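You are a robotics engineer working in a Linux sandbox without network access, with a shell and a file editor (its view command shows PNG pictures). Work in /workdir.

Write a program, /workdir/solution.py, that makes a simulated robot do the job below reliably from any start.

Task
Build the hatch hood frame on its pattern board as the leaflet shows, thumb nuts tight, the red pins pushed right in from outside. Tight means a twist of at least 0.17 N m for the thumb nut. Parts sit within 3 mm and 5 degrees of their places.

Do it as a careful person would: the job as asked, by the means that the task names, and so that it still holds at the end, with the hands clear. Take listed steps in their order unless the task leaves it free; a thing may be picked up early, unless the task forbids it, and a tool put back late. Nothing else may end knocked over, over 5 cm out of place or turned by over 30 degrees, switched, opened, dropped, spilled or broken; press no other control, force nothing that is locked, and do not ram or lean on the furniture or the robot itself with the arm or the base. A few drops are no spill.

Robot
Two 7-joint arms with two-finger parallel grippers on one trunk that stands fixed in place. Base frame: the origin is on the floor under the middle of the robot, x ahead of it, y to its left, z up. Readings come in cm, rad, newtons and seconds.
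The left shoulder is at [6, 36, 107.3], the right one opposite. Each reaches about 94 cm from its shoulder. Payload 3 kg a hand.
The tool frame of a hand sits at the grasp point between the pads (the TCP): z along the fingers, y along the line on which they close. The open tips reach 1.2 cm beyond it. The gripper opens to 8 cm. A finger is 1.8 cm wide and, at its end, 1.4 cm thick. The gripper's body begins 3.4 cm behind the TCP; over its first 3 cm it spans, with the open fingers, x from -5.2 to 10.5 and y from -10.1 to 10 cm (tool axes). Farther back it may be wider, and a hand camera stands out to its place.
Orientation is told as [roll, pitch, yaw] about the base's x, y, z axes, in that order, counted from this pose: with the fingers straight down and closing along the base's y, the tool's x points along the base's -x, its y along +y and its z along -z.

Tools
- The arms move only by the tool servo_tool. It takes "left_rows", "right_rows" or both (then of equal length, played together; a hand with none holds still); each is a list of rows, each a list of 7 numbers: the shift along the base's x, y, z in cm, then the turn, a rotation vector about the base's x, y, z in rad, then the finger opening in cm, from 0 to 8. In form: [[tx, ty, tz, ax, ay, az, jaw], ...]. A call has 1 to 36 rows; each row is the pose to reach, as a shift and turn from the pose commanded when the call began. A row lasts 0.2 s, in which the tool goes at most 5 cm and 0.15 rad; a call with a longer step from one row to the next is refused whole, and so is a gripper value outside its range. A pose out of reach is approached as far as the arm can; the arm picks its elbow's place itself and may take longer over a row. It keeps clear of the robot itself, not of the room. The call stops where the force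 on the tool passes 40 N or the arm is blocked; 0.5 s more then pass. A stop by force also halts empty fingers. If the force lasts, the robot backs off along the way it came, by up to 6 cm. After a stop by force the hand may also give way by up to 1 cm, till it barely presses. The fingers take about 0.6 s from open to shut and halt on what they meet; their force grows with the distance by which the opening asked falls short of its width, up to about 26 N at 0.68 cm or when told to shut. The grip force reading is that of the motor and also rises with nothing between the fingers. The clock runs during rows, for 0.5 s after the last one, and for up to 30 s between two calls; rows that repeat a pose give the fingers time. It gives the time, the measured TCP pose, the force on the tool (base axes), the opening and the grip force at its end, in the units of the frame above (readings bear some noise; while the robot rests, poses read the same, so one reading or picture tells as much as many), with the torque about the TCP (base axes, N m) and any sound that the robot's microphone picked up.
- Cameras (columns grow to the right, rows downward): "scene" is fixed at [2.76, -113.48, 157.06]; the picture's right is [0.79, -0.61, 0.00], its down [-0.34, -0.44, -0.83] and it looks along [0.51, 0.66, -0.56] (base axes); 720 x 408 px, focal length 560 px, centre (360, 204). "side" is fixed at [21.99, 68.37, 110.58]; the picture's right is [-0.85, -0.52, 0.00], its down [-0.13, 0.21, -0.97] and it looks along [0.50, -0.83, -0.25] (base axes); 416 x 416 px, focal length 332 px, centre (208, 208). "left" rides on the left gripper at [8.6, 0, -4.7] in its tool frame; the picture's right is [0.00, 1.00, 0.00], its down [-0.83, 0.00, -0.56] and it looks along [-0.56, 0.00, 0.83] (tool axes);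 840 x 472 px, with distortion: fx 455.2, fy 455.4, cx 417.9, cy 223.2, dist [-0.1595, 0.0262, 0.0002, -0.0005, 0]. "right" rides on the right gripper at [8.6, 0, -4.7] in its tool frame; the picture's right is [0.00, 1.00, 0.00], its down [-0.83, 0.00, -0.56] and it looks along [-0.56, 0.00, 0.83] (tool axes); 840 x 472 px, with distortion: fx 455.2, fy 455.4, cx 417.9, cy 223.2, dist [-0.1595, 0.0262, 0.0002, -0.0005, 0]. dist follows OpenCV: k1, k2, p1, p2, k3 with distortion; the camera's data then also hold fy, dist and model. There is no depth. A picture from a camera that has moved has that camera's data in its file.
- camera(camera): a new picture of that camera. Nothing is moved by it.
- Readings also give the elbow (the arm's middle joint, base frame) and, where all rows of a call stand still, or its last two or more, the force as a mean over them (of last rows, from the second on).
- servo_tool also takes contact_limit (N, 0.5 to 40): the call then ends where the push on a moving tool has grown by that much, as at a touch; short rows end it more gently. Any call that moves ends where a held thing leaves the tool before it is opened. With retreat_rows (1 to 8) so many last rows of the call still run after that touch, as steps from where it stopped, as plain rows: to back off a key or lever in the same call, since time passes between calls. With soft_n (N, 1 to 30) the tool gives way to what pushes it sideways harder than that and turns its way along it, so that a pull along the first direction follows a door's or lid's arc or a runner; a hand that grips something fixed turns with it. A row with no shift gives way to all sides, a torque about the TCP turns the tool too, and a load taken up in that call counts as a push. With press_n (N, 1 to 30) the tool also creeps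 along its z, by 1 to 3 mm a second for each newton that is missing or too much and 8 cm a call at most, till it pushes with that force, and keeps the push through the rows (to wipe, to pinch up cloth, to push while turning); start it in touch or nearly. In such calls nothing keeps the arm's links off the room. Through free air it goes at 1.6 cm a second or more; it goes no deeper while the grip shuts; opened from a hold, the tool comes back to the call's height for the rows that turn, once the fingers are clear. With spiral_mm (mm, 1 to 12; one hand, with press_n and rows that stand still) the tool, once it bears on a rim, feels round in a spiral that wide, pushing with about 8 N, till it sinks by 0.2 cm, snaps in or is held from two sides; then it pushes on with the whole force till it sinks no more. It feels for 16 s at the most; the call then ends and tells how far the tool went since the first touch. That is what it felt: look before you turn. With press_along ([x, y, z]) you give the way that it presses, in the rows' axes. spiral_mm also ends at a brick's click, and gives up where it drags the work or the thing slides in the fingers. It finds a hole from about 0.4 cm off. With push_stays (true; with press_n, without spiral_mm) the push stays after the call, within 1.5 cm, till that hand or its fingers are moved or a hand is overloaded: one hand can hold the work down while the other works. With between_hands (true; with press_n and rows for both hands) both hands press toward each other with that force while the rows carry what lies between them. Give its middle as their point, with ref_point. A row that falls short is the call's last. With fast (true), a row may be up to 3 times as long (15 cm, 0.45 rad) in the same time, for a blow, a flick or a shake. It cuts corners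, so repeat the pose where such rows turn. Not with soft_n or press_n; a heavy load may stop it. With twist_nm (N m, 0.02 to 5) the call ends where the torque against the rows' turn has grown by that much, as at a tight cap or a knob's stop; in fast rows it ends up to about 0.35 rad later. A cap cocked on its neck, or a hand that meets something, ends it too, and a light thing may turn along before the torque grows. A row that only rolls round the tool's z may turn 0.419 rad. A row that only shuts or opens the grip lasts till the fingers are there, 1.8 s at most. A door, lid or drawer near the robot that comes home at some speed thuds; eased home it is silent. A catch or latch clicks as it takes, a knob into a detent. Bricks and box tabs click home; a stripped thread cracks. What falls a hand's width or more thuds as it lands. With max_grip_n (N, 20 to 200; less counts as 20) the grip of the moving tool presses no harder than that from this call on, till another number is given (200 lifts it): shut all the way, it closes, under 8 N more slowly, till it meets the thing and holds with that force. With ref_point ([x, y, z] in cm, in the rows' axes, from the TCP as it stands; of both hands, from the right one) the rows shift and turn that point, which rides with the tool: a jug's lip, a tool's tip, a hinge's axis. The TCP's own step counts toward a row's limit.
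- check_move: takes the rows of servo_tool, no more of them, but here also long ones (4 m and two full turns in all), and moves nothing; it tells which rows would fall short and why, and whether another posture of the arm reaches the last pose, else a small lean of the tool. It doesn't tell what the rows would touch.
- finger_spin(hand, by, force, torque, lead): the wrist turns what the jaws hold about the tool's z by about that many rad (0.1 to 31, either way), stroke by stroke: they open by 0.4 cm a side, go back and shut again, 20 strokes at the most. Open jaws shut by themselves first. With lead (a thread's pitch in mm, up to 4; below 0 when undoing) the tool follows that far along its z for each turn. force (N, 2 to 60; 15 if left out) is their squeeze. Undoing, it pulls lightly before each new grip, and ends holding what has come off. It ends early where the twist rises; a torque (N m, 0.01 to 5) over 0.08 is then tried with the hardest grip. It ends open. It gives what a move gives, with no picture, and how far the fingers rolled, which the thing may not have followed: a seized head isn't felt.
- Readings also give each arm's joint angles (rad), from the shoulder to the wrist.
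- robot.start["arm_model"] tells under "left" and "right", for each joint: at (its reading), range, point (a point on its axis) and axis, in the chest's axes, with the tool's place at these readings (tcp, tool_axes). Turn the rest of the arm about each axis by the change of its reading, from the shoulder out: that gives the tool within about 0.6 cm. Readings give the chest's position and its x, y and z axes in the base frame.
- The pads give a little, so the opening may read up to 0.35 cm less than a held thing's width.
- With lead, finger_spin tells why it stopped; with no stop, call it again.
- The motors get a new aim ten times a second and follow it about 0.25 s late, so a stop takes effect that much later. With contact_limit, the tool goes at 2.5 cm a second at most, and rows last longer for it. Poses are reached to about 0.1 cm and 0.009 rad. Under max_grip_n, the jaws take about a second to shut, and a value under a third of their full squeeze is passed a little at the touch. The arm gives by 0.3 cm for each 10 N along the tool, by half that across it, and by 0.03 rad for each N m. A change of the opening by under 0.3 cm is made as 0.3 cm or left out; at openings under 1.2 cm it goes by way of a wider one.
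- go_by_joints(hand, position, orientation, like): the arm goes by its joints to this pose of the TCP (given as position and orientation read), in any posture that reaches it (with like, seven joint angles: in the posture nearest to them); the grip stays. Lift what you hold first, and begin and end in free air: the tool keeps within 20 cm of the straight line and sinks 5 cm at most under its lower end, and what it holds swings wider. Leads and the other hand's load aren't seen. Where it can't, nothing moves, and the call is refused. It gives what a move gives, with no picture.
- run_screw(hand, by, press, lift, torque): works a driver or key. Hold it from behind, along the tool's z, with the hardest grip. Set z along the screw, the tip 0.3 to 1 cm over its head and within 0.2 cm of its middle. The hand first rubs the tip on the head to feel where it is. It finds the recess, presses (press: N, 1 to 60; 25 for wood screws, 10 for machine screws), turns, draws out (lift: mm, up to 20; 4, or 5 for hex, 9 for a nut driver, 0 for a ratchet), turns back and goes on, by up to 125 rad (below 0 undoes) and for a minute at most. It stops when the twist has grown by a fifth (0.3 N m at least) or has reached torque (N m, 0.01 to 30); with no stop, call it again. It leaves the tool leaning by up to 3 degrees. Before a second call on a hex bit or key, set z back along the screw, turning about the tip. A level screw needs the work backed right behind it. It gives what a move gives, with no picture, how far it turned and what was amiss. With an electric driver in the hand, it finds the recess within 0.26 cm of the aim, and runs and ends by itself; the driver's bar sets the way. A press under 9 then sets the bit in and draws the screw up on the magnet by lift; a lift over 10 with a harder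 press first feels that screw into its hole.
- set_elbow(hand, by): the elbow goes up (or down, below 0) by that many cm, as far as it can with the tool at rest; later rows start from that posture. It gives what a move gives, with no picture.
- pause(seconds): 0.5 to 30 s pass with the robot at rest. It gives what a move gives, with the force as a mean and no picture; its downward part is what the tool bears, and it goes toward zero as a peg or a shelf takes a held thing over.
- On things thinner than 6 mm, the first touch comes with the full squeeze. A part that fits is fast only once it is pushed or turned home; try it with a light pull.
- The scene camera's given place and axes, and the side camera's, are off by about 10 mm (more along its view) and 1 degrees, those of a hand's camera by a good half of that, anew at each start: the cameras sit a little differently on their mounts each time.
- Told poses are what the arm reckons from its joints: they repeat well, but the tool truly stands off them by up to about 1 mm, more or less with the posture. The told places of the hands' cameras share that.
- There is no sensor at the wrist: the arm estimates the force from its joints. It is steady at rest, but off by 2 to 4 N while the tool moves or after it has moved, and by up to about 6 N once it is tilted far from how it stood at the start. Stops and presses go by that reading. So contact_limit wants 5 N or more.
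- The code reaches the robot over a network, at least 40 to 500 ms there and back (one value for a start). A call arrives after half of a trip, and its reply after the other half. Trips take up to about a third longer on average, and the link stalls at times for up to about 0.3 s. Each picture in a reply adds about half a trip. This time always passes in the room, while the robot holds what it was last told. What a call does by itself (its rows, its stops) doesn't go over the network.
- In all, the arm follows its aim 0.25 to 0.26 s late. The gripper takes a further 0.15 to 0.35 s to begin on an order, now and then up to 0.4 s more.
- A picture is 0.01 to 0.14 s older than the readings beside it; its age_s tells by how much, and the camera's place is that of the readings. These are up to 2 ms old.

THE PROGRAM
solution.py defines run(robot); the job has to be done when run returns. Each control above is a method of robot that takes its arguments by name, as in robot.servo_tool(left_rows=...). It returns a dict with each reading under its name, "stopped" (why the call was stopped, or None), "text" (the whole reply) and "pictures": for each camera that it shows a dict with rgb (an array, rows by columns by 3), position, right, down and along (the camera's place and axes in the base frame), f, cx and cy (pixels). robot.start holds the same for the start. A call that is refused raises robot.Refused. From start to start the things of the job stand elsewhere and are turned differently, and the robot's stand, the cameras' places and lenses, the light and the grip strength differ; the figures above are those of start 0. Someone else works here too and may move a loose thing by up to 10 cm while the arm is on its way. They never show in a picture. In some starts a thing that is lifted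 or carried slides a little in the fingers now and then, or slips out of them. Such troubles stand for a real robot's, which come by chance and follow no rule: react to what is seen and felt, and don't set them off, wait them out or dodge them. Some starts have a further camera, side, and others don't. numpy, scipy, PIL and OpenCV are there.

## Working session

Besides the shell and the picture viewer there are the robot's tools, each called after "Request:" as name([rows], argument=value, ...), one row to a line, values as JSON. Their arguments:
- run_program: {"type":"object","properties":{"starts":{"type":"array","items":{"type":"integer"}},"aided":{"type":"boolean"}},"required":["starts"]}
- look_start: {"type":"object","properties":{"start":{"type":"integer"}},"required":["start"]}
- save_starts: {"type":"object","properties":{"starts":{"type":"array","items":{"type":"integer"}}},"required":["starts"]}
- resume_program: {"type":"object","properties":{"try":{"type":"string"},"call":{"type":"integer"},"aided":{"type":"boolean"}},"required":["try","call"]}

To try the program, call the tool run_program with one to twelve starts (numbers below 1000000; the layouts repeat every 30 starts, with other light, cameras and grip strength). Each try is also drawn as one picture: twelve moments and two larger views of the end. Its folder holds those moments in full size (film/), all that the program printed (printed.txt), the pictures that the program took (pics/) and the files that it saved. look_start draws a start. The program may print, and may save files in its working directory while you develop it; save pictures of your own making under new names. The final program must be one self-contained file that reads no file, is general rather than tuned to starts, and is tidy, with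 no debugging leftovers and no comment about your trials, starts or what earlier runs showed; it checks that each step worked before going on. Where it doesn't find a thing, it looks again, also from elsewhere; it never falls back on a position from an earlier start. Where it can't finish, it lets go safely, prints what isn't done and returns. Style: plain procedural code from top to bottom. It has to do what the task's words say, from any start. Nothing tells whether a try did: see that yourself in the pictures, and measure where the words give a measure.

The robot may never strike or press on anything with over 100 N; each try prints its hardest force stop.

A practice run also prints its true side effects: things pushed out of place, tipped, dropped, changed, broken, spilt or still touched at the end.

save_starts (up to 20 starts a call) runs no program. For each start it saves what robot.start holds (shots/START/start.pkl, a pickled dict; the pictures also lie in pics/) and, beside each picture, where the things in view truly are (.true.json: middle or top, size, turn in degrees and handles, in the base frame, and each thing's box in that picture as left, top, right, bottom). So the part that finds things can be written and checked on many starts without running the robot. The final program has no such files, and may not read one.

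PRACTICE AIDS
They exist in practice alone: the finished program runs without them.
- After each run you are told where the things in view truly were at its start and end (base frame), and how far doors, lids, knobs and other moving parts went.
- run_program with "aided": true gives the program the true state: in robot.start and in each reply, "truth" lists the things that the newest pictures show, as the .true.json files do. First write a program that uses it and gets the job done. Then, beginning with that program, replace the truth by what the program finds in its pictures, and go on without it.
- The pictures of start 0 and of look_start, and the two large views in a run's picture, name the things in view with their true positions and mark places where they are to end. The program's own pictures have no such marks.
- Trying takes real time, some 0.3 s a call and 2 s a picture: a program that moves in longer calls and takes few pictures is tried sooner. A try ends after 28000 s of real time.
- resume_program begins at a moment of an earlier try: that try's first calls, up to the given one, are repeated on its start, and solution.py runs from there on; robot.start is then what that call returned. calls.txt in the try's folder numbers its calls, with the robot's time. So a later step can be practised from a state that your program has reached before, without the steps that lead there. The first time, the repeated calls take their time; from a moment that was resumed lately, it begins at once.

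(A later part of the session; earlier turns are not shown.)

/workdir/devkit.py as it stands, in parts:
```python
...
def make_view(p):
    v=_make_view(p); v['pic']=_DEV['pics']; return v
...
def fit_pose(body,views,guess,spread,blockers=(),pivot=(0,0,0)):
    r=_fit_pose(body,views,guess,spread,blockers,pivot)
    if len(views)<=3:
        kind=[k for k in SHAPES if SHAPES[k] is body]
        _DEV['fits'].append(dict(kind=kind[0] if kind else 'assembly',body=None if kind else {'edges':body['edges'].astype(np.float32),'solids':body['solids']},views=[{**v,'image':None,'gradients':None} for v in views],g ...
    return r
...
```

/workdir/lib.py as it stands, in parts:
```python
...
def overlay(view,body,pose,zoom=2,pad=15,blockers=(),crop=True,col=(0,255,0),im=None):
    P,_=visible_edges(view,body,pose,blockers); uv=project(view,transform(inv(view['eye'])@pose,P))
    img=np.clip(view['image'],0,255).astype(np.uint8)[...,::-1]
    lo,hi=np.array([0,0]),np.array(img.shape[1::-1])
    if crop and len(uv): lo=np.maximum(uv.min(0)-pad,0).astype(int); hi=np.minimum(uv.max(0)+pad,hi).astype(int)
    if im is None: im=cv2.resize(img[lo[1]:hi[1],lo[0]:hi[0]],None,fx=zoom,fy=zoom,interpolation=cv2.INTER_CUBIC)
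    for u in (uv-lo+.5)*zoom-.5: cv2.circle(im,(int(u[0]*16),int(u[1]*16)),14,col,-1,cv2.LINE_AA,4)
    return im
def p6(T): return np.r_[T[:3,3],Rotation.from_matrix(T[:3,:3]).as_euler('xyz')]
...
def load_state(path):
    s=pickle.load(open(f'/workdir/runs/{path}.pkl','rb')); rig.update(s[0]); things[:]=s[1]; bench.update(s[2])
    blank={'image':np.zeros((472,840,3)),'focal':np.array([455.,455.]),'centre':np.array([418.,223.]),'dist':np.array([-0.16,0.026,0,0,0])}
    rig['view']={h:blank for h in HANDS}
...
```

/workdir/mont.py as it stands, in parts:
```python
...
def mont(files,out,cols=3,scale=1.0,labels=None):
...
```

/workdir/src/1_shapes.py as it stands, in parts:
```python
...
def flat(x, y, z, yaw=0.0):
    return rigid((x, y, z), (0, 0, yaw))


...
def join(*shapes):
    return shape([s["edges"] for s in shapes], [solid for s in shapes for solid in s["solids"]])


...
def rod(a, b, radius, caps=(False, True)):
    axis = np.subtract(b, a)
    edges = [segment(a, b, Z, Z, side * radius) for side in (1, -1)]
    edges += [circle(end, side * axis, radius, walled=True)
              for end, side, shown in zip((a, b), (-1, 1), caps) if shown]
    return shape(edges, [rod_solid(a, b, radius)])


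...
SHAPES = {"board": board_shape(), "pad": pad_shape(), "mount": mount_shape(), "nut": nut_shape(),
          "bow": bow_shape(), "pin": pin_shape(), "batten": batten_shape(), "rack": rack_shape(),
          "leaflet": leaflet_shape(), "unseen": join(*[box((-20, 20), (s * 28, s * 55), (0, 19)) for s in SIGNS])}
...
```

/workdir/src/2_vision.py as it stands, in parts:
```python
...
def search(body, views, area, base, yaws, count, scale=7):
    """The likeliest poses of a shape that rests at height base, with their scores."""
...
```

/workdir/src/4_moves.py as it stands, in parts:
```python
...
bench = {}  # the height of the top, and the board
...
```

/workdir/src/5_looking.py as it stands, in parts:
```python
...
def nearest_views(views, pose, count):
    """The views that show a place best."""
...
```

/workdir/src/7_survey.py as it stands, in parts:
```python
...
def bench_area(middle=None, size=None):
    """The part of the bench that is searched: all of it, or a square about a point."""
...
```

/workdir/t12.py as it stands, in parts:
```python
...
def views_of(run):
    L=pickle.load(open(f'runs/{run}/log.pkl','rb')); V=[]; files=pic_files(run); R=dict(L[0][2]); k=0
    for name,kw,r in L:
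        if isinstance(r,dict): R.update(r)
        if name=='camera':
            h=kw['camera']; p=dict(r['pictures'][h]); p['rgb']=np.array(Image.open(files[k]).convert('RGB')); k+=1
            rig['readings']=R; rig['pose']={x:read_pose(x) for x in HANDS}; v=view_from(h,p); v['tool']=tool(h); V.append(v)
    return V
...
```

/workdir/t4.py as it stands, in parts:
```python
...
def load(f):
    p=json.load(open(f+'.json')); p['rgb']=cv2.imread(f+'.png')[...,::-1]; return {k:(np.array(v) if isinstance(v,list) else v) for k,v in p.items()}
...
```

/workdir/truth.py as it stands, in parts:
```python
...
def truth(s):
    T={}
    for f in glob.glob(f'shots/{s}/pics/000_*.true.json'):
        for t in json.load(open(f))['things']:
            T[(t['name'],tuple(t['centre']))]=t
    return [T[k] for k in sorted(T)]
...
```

View /workdir/start0/pics/000_scene.png

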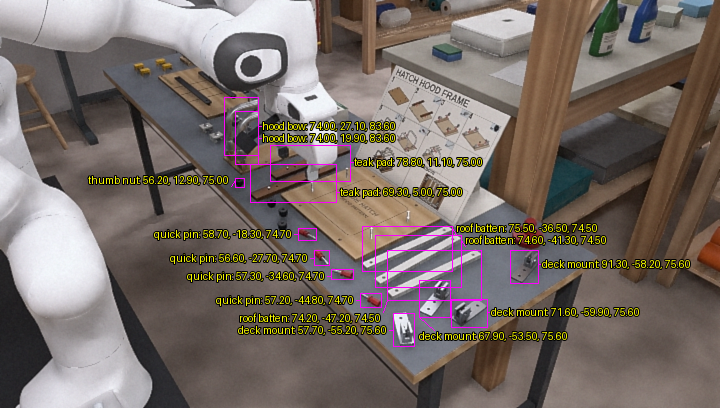

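```bash
cd /workdir && cat simworld.py t8.py truth.py | head -120; tail -30 runs/013_start0/notes.txt; ls runs/013_start0 runs/013_start0/film
```

```text
from lib import *
from truth import truth
import time,sys
def world(s):
    T=truth(s); yb=-16 if s in(0,3,8) else -11
    things.clear(); bench.update(top=74.0,board=flat(76,yb,75.2))
    def add(k,P): things.append({'kind':k,'pose':P,'built':False})
    add('board',bench['board']); add('rack',flat(74,yb+39.5,74)); add('leaflet',flat(90.2,yb,74.3))
    for t in T:
        c=t['centre']; a=np.radians(t['yaw'])+pi/2
        if t['name']=='teak pad': add('pad',flat(c[0],c[1],74,a))
        if t['name']=='roof batten': add('batten',flat(c[0],c[1],74,a))
        if t['name']=='deck mount': add('mount',flat(c[0],c[1],74,a)@rigid(-2.7*X))
        if t['name']=='quick pin': add('pin',flat(c[0],c[1],74.74,a+pi*np.random.randint(2)))
        if t['name']=='thumb nut': add('nut',flat(c[0],c[1],74))
    for y in (35.9,43.1): add('bow',flat(74,yb+y,74.8,pi/2))
    for p in [(58.5,9),(58.4,14.6),(55.5,4)]: add('nut',flat(p[0],yb+p[1],74))
    P=np.vstack([transform(t['pose'],CLOUDS[t['kind']]) for t in things])[:,:2]; bench['covered']=(P.min(0)-0.01,P.max(0))
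    return yb
def goals_for(kind):
    B=bench['board']
    if kind=='pad': return [[{'pose':B@flat(0,sy*13,0,a),'way':3.5*Z} for a in (0,pi)] for sy in SIGNS]
    if kind=='mount': return [[{'pose':B@flat(sx*5.8,sy*13,1.2,0 if sx>0 else pi),'way':2.3*Z}] for sx,sy in CORNERS]
    if kind=='nut': return [[{'pose':B@flat(sx*5.8,sy*13,1.7,0),'way':1.8*Z}] for sx,sy in CORNERS]
    if kind=='bow': return [[{'pose':B@flat(sx*11,0,1.7,a),'way':3.3*Z,'seat':1} for a in (0,pi)] for sx in SIGNS]
    if kind=='pin': return [[{'pose':B@flat(sx*11,sy*13.94,3.4,-sy*pi/2)@rigid(turn=r*X),'way':2.9*sy*Y} for r in np.arange(-0.7,0.71,0.1)] for sx,sy in CORNERS]
    if kind=='batten': return [[{'pose':B@flat(0,k*5.5,1.7+16.09,a),'way':2*Z} for a in (0,pi)] for k in (1,0,-1)]
from simworld import *
for s in map(int,sys.argv[2:]):
    world(s); out=[]; t=time.time(); np.random.seed(s)
    for kind in ('pad','mount','nut','bow','pin','batten'):
        G=goals_for(kind); o=kind+':'
        for gi,goals in enumerate(G):
            for it in range(3):
                parts=[p for p in things if p['kind']==kind and not p['built']]
                if sys.argv[1]!='all' and kind not in sys.argv[1]: parts[0].update(pose=goals[0]['pose'],built=True); break
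                res=[plan(p,goals,[]) for p in parts]
                if min(r[0] for r in res)==np.inf: res=[plan(p,goals,G[1] if kind=='bow' else resting_places(p)) for p in parts]
                k=int(np.argmin([r[0] for r in res])); c,h,g,goal=res[k]
                if h is None: o+=' FAIL%s'%p6(parts[0]['pose'])[[0,1,5]]; parts[0]['pose']=goals[0]['pose']; parts[0]['built']=True; break
                parts[k]['pose']=goal['pose']; done=any(goal is x for x in goals)
                o+=' %s%s%.1f'%(h[0].upper() if done else h[0],{'fit':'','watched':'w','shift':'s','drag':'d'}[g['use']],c)
                if done: parts[k]['built']=True; break
        if o!=kind+':': out.append(o)
    print(s,' | '.join(out),'%.0fs'%(time.time()-t),flush=True)
import json,glob,pickle,numpy as np
def truth(s):
    T={}
    for f in glob.glob(f'shots/{s}/pics/000_*.true.json'):
        for t in json.load(open(f))['things']:
            T[(t['name'],tuple(t['centre']))]=t
    return [T[k] for k in sorted(T)]
if __name__=='__main__':
  for s in range(30):
    st=pickle.load(open(f'shots/{s}/start.pkl','rb'))
    T=truth(s)
    print(s,'L',st['left_position'],st['left_orientation'],'R',st['right_position'],st['right_orientation'],'chest',st['chest position'],list(st['pictures']))
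    for n in sorted({t['name'] for t in T}):
        if s<3 or n in('hood bow',):
            print('   ',n,[(*t['centre'],t['yaw']) for t in T if t['name']==n])
 224    516 p11 align [-0.007 -0.045 -0.014] [-0.004  0.007  0.   ]
 225    516 p11 !! servo_tool stopped in row 4 (right hand): the force on the tool changed by as much as was asked; the commanded pose now lies on the row's line, as far along as the tool got []
 225    518 p11 feel True [ 0.036 -0.043  0.115] [ 0.1 -0.6 -0.7]
 226    520 p11 feel False [0. 0. 0.] [ 1.4 -1.4  1.5]
 227    520 p12 anchor right 0.563 331 [-0.106  0.205  0.003] [-0.003 -0.005 -0.001]
 227    520 p12 measure nut 0.406 98 [ 0.082 -0.071  0.021  0.002 -0.013 -0.   ]
 227    520 p12 seated [-0.089  0.025  0.129] [-0.006  0.02   0.   ]
 229    523 p12 strokes right 24 (np.float64(1.4731853071795904), array([-0.249,  0.024,  0.   ])) (np.float64(-1.5168146928204076), array([ 0.25 ,  0.013, -0.   ]))
 232    534 p13 anchor right 0.634 553 [-0.03   0.133  0.122] [-0.003 -0.002 -0.005]
 233    537 p13 feel False [0. 0. 0.] [-1.4 -1.   0.9]
 238    550 p13 stroke 0 [2.26, 2.23, 2.23] [np.float64(0.06), np.float64(-0.05), np.float64(-0.03)] [ 1.7  1.  -2. ] [ 31.91 -26.79 124.99]
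 244    566 p13 stroke 1 [2.32, 2.32, 2.32] [np.float64(0.16), np.float64(0.01), np.float64(0.1)] [ 3.1  1.6 -1.4] [ 31.89 -26.8  125.  ]
 250    582 p13 stroke 2 [2.32, 2.32, 2.32] [np.float64(0.16), np.float64(0.16), np.float64(0.1)] [ 2.8 -0.2 -2. ] [ 31.9 -26.7 125. ]
 256    598 p13 stroke 3 [2.29, 2.29, 2.29] [np.float64(0.06), np.float64(0.2), np.float64(0.23)] [ 0.5  0.9 -1.5] [ 31.9  -26.79 125.  ]
 262    615 p13 stroke 4 [2.17, 2.17, 2.17] [np.float64(0.09), np.float64(0.13), np.float64(0.16)] [ 2.1  0.4 -1.5] [ 31.8  -26.6  124.91]
 268    631 p13 stroke 5 [2.23, 2.23, 2.23] [np.float64(0.04), np.float64(0.11), np.float64(0.12)] [ 1.5  0.8 -1.3] [ 31.9  -26.69 124.9 ]
 274    647 p13 stroke 6 [2.32, 2.32, 2.32] [np.float64(0.15), np.float64(0.17), np.float64(0.06)] [2.5 0.3 0.1] [ 31.91 -26.69 124.89]
 280    664 p13 stroke 7 [2.32, 2.32, 2.32] [np.float64(0.15), np.float64(0.21), np.float64(0.09)] [ 0.3  1.8 -1.3] [ 31.8  -26.5  124.89]
 286    681 p13 stroke 8 [2.29, 2.29, 2.26] [np.float64(0.22), np.float64(0.19), np.float64(0.1)] [ 1.6  1.5 -1.9] [ 31.8  -26.31 124.79]
 292    698 p13 stroke 9 [2.17, 2.17, 2.17] [np.float64(0.0), np.float64(-0.04), np.float64(0.06)] [ 0.5  1.5 -0.3] [ 31.81 -26.49 124.91]
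 298    714 p13 stroke 10 [2.23, 2.23, 2.23] [np.float64(0.03), np.float64(0.08), np.float64(0.05)] [ 2.3  1.6 -2.1] [ 31.8  -26.21 124.8 ]
 304    730 p13 stroke 11 [2.29, 2.29, 2.29] [np.float64(0.06), np.float64(0.21), np.float64(0.08)] [ 0.8  3.4 -1.6] [ 31.82 -26.4  124.9 ]
 310    747 p13 stroke 12 [2.17, 2.23, 2.32] [np.float64(0.36), np.float64(0.37), np.float64(0.22)] [ 1.3  1.5 -2. ] [ 31.79 -26.29 124.8 ]
 314    753 p14 anchor right 0.587 569 [-0.002  0.108  0.132] [-0.001 -0.004 -0.005]
 314    753 p14 truth thumb nut [56.2, 12.9, 75.0] -107.0
 314    753 p14 measure nut 0.447 113 [ 0.033 -0.028 -0.018  0.001  0.001  0.   ]
 314    753 p14 final [ 0.033 -0.028 -0.818  0.001  0.001  0.   ]
 314    753 p14 STATE s4
 314    753 p14 =====plan pad 0 1 inf None None None None
 314    753 p14 STATE crash
runs/013_start0:
calls.txt
crash.pkl
film
film.png
fits.pkl
log.pkl
notes.txt
pics
printed.txt
s4.pkl
solution.py

runs/013_start0/film:
00_110s.png
01_133s.png
02_170s.png
03_206s.png
04_251s.png
05_298s.png
06_332s.png
07_396s.png
08_470s.png
09_564s.png
10_662s.png
11_753s.png
```

View /workdir/runs/013_start0/film.png

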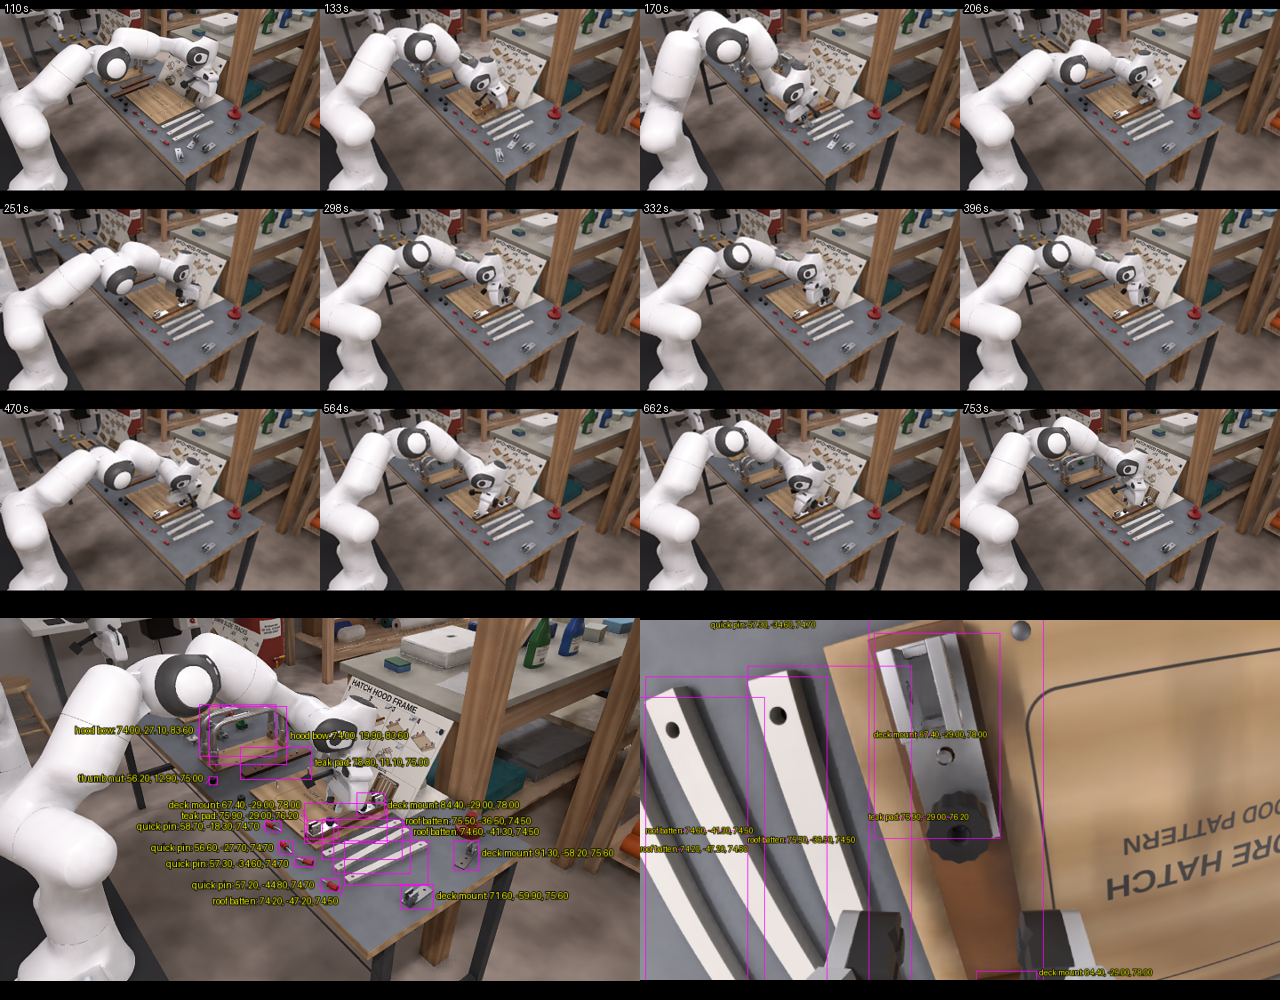

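```bash
cd /workdir && cat mont.py && python -c "
import cv2,numpy as np
from mont import mont
ims=[cv2.imread(f'shots/{s}/pics/000_scene.png')[130:408,330:720] for s in (0,1,2,3,4,5,8,11,14,17,25,29)]
mont(ims,'tmp/m.png',4,1.0,(0,1,2,3,4,5,8,11,14,17,25,29))
"; python - <<'E'
import sys; sys.path.insert(0,'/workdir')
from truth import truth
import collections
c=collections.Counter()
for s in range(30):
    T=truth(s); c.update(t['name'] for t in T)
    yb=-16 if s in (0,3,8) else -11
    print(s,[(round(t['centre'][0]-75.85,1),round(t['centre'][1]-yb,1)) for t in T if t['name']=='deck mount'])
print(c)
E
```

```text
import sys,cv2,numpy as np
def mont(files,out,cols=3,scale=1.0,labels=None):
    ims=[]
    for i,f in enumerate(files):
        im=cv2.imread(f) if isinstance(f,str) else f.copy()
        im=cv2.resize(im,None,fx=scale,fy=scale,interpolation=cv2.INTER_AREA if scale<1 else cv2.INTER_CUBIC)
        t=labels[i] if labels else (f[-30:] if isinstance(f,str) else str(i))
        cv2.putText(im,str(t),(4,16),0,0.5,(0,255,255),1)
        ims.append(im)
    h=max(i.shape[0] for i in ims); w=max(i.shape[1] for i in ims)
    rows=(len(ims)+cols-1)//cols
    M=np.zeros((rows*h,cols*w,3),np.uint8)
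    for i,im in enumerate(ims):
        M[i//cols*h:i//cols*h+im.shape[0],i%cols*w:i%cols*w+im.shape[1]]=im
    cv2.imwrite(out,M)
if __name__=='__main__':
    mont(sys.argv[4:],sys.argv[1],int(sys.argv[2]),float(sys.argv[3]))
0 [(-18.1, -39.2), (-7.9, -37.5), (-4.2, -43.9), (15.5, -42.2)]
1 [(-10.6, -43.6), (-6.4, -37.3), (0.2, -44.5), (13.9, -37.8)]
2 [(-18.1, -42.6), (-6.6, -40.8), (7.8, -40.5), (17.9, -37.3)]
3 [(-18.6, -37.4), (-17.1, -45.9), (-10.4, -38.1), (8.4, -40.7)]
4 [(-13.1, -38.3), (-9.4, -44.8), (-2.4, -38.1), (14.5, -39.0)]
5 [(-21.1, -37.0), (-12.8, -45.0), (-8.0, -36.9), (3.5, -40.1)]
6 [(-18.2, -42.3), (-8.9, -42.1), (1.5, -40.6), (15.0, -39.0)]
7 [(-14.5, -44.7), (-9.8, -37.1), (1.6, -37.5), (13.1, -38.7)]
8 [(-14.9, -41.9), (-3.4, -37.3), (0.9, -43.5), (15.5, -41.5)]
9 [(-11.3, -38.8), (-0.0, -45.9), (4.9, -38.7), (16.8, -40.7)]
10 [(-14.1, -45.1), (-9.8, -38.2), (0.7, -38.7), (14.0, -43.5)]
11 [(-19.8, -42.7), (-9.8, -38.9), (0.8, -40.1), (9.2, -37.6)]
12 [(-19.0, -35.0), (-18.1, -42.9), (-6.6, -39.3), (5.7, -42.2)]
13 [(-13.4, -38.4), (-7.6, -45.7), (3.1, -43.0), (14.1, -38.3)]
14 [(-17.2, -42.2), (-7.5, -45.2), (2.7, -45.1), (3.8, -37.4)]
15 [(-17.5, -41.9), (-7.4, -40.6), (5.8, -41.8), (16.6, -39.2)]
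16 [(-17.1, -36.3), (-11.2, -42.5), (2.1, -41.5), (14.1, -38.5)]
17 [(-12.4, -36.2), (-6.4, -45.7), (-0.2, -38.8), (13.6, -39.4)]
18 [(-11.3, -36.9), (-9.1, -43.6), (3.0, -40.0), (12.0, -41.8)]
19 [(-18.8, -40.7), (-10.0, -38.7), (3.2, -41.8), (15.0, -42.6)]
20 [(-18.0, -37.5), (-7.0, -38.1), (-4.2, -44.3), (10.1, -38.0)]
21 [(-20.5, -37.4), (-9.0, -39.8), (3.0, -42.5), (9.8, -42.2)]
22 [(-22.0, -28.6), (-18.5, -40.7), (-3.9, -39.1), (10.2, -42.4)]
23 [(-12.7, -44.2), (-1.8, -42.3), (0.6, -36.1), (14.5, -40.1)]
24 [(-18.1, -40.5), (-11.8, -42.4), (-2.5, -37.3), (10.9, -43.8)]
25 [(-12.1, -42.3), (-1.8, -46.8), (6.2, -41.1), (17.7, -32.8)]
26 [(-16.3, -39.4), (-4.6, -41.4), (9.4, -37.4), (10.0, -45.5)]
27 [(-14.0, -37.2), (-13.3, -44.7), (-2.8, -42.0), (12.5, -41.7)]
28 [(-14.9, -43.8), (-10.8, -36.9), (0.1, -39.1), (12.2, -39.6)]
29 [(-14.7, -40.5), (-5.9, -40.2), (3.1, -41.5), (13.1, -42.6)]
Counter({'deck mount': 120, 'quick pin': 120, 'roof batten': 90, 'hood bow': 60, 'teak pad': 60, 'thumb nut': 30})
```

View /workdir/tmp/m.png

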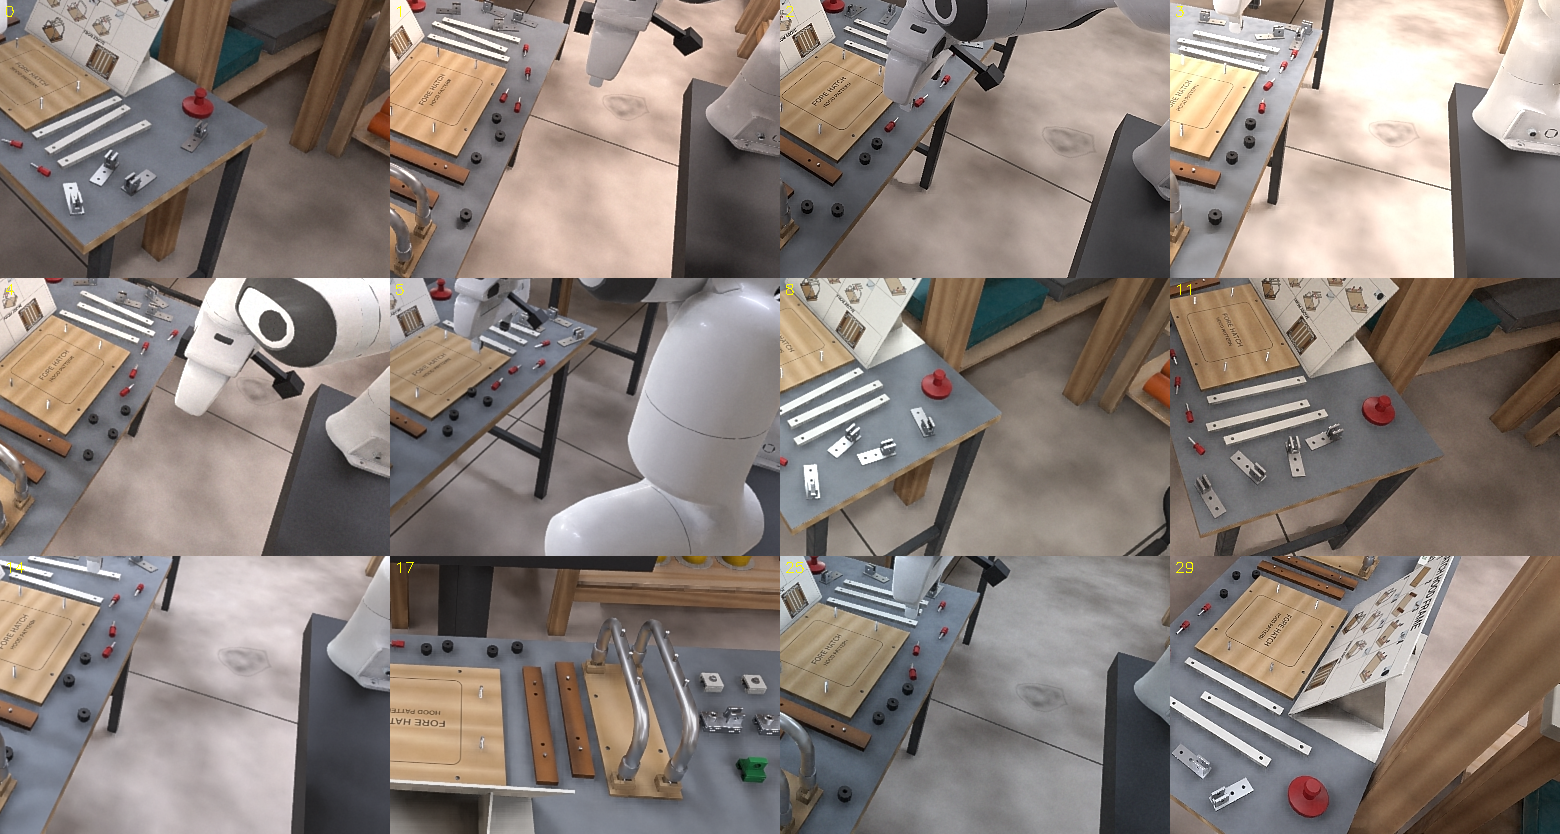

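```bash
cd /workdir && export OMP_NUM_THREADS=1 OPENBLAS_NUM_THREADS=1 && cat t12.py | head -30; python - <<'E'
from lib import *
import pickle
for s in range(30):
    st=pickle.load(open(f'shots/{s}/start.pkl','rb')); yb=-16 if s in (0,3,8) else -11
    p=st['pictures']['scene']; v=make_view(p); im=p['rgb'].astype(float)
    m=((im[...,0]>1.9*im[...,1])&(im[...,2]>0.75*im[...,1])&(im[...,0]>70)).astype(np.uint8)
    n,lab,stt,cen=cv2.connectedComponentsWithStats(m)
    for k in range(1,n):
        if stt[k,4]>200:
            d=v['eye'][:3,:3]@np.r_[(cen[k]-v['centre'])/v['focal'],1]; t=(75.8-v['eye'][2,3])/d[2]; P=v['eye'][:3,3]+t*d
            if abs(P[0]-100)<12 and abs(P[1]-yb+33)<15: print(s,(P-[75.85,yb,74]).round(1),(stt[k,2:4]*t/v['focal']).round(1))
E
```

```text
from lib import *
from PIL import Image
import json
def views_of(run):
    L=pickle.load(open(f'runs/{run}/log.pkl','rb')); V=[]; files=pic_files(run); R=dict(L[0][2]); k=0
    for name,kw,r in L:
        if isinstance(r,dict): R.update(r)
        if name=='camera':
            h=kw['camera']; p=dict(r['pictures'][h]); p['rgb']=np.array(Image.open(files[k]).convert('RGB')); k+=1
            rig['readings']=R; rig['pose']={x:read_pose(x) for x in HANDS}; v=view_from(h,p); v['tool']=tool(h); V.append(v)
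    return V
if __name__=='__main__':
    load_state('010_start0/s3'); B=bench['board']
    nut=rig['held']['right']
    for t in things:
        if t['built'] and t['kind'] in('pad','mount'):
            l=inv(B)@t['pose']; t['pose']=B@flat(l[0,3],l[1,3],{'pad':0,'mount':1.2}[t['kind']],yaw_of(l))
    V=views_of('011_start0'); ims=[]
    for v,z in zip(V[2:],(2.75,2.2,2.1,1.9,1.7,1.7)):
        nut['pose']=B@flat(-5.8,-13,z)
        anchor(v,nut['pose'][:3,3])
        P,q,n=fit_pose(SHAPES['nut'],[v],nut['pose'],[.001,.001,.2,0,0,0]); print(p6(inv(B)@P),q,n)
        P,q,n=fit_pose(SHAPES['nut'],[v],P,[.1,.1,.1,0,0,0]); print('   free',p6(inv(B)@P),q,n)
        v['image']=255*(np.clip(v['image'],0,255)/255)**0.5
        ims.append(overlay(v,SHAPES['nut'],P,3))
    mont(ims,'tmp/m.png',3)
0 [ 25.1 -36.3   1.8] [7.2 7.2]
1 [ 23.4 -34.5   1.8] [6.  6.7]
4 [ 25.1 -34.4   1.8] [6.9 6.9]
6 [ 23.5 -32.6   1.8] [6.2 6.5]
8 [ 24.2 -32.4   1.8] [7.2 6.8]
9 [ 25.6 -36.    1.8] [7.8 7.3]
10 [ 23.2 -31.6   1.8] [6.9 6.6]
11 [ 23.2 -35.2   1.8] [7.5 6.6]
12 [ 24.  -38.7   1.8] [6.5 6.8]
13 [ 23.1 -28.5   1.8] [5.7 6.1]
14 [ 24.5 -36.5   1.8] [5.9 7. ]
16 [ 23.1 -34.3   1.8] [7.  7.3]
19 [ 27.5 -35.5   1.8] [7.9 7.6]
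20 [ 26.  -34.9   1.8] [7.9 7.1]
23 [ 27.2 -30.3   1.8] [7.6 6.9]
24 [ 24.7 -35.8   1.8] [7.5 6.8]
26 [ 23.4 -35.3   1.8] [5.9 6.2]
27 [ 24.1 -35.5   1.8] [7. 7.]
29 [ 24.4 -35.8   1.8] [7.4 7.4]
```

```bash
cd /workdir && export OMP_NUM_THREADS=1 OPENBLAS_NUM_THREADS=1 && cat > t15.py <<'E'
from t12 import *
ims=[]
for run,w in (('009_start0',(25,-36)),('009_start11',(23.2,-35.2))):
    load_state(run+'/s0'); B=bench['board']; V=views_of(run)
    def body(r,h,r2,h2): return join(rod((0,0,0),(0,0,h),r,caps=(True,True)),rod((0,0,h),(0,0,h2),r2))
    SHAPES['weight']=body(3.5,1.2,1.1,4.0)
    P=B@flat(*w,-1.2)
    best=nearest_views(V,P,3)
    for pose,sc in search(SHAPES['weight'],V,bench_area(),bench['top'],[0],2): print(p6(inv(B)@pose),sc)
    P,q,n=fit_pose(SHAPES['weight'],best,P,[.8,.8,0.01,0,0,0]); print(p6(inv(B)@P),q,n)
    ims+=[overlay(v,SHAPES['weight'],P,3) for v in best]
mont(ims,'tmp/m.png',3)
E
python t15.py
```

```text
[ 25.452 -34.84   -1.2     0.      0.      0.001] 0.27922304125799646
[ 24.023 -34.555  -1.2     0.      0.      0.001] 0.258508765179178
[ 25.356 -34.947  -1.199   0.      0.      0.   ] 0.34925392174714476 351
[ 25.15  -35.343  -1.2     0.      0.     -0.008] 0.33330792966096295
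[ 23.722 -35.189  -1.2     0.      0.     -0.008] 0.22702153523763022
[ 24.928 -35.147  -1.199   0.      0.     -0.   ] 0.3849252973443561 411
```

View /workdir/tmp/m.png

```text
read_image /workdir/tmp/m.png failed: ret.returncode=1, ret.stderr=b'convert: the picture is 7560x2832 pixels; each side may be at most 4096\n'
```

```bash
cd /workdir && export OMP_NUM_THREADS=1 OPENBLAS_NUM_THREADS=1 && sed -i 's/for v in best\]/for v in best if len(visible_edges(v,SHAPES["weight"],P,())[0])]/' t15.py && python t15.py >/dev/null
```

```text
(no output)
```

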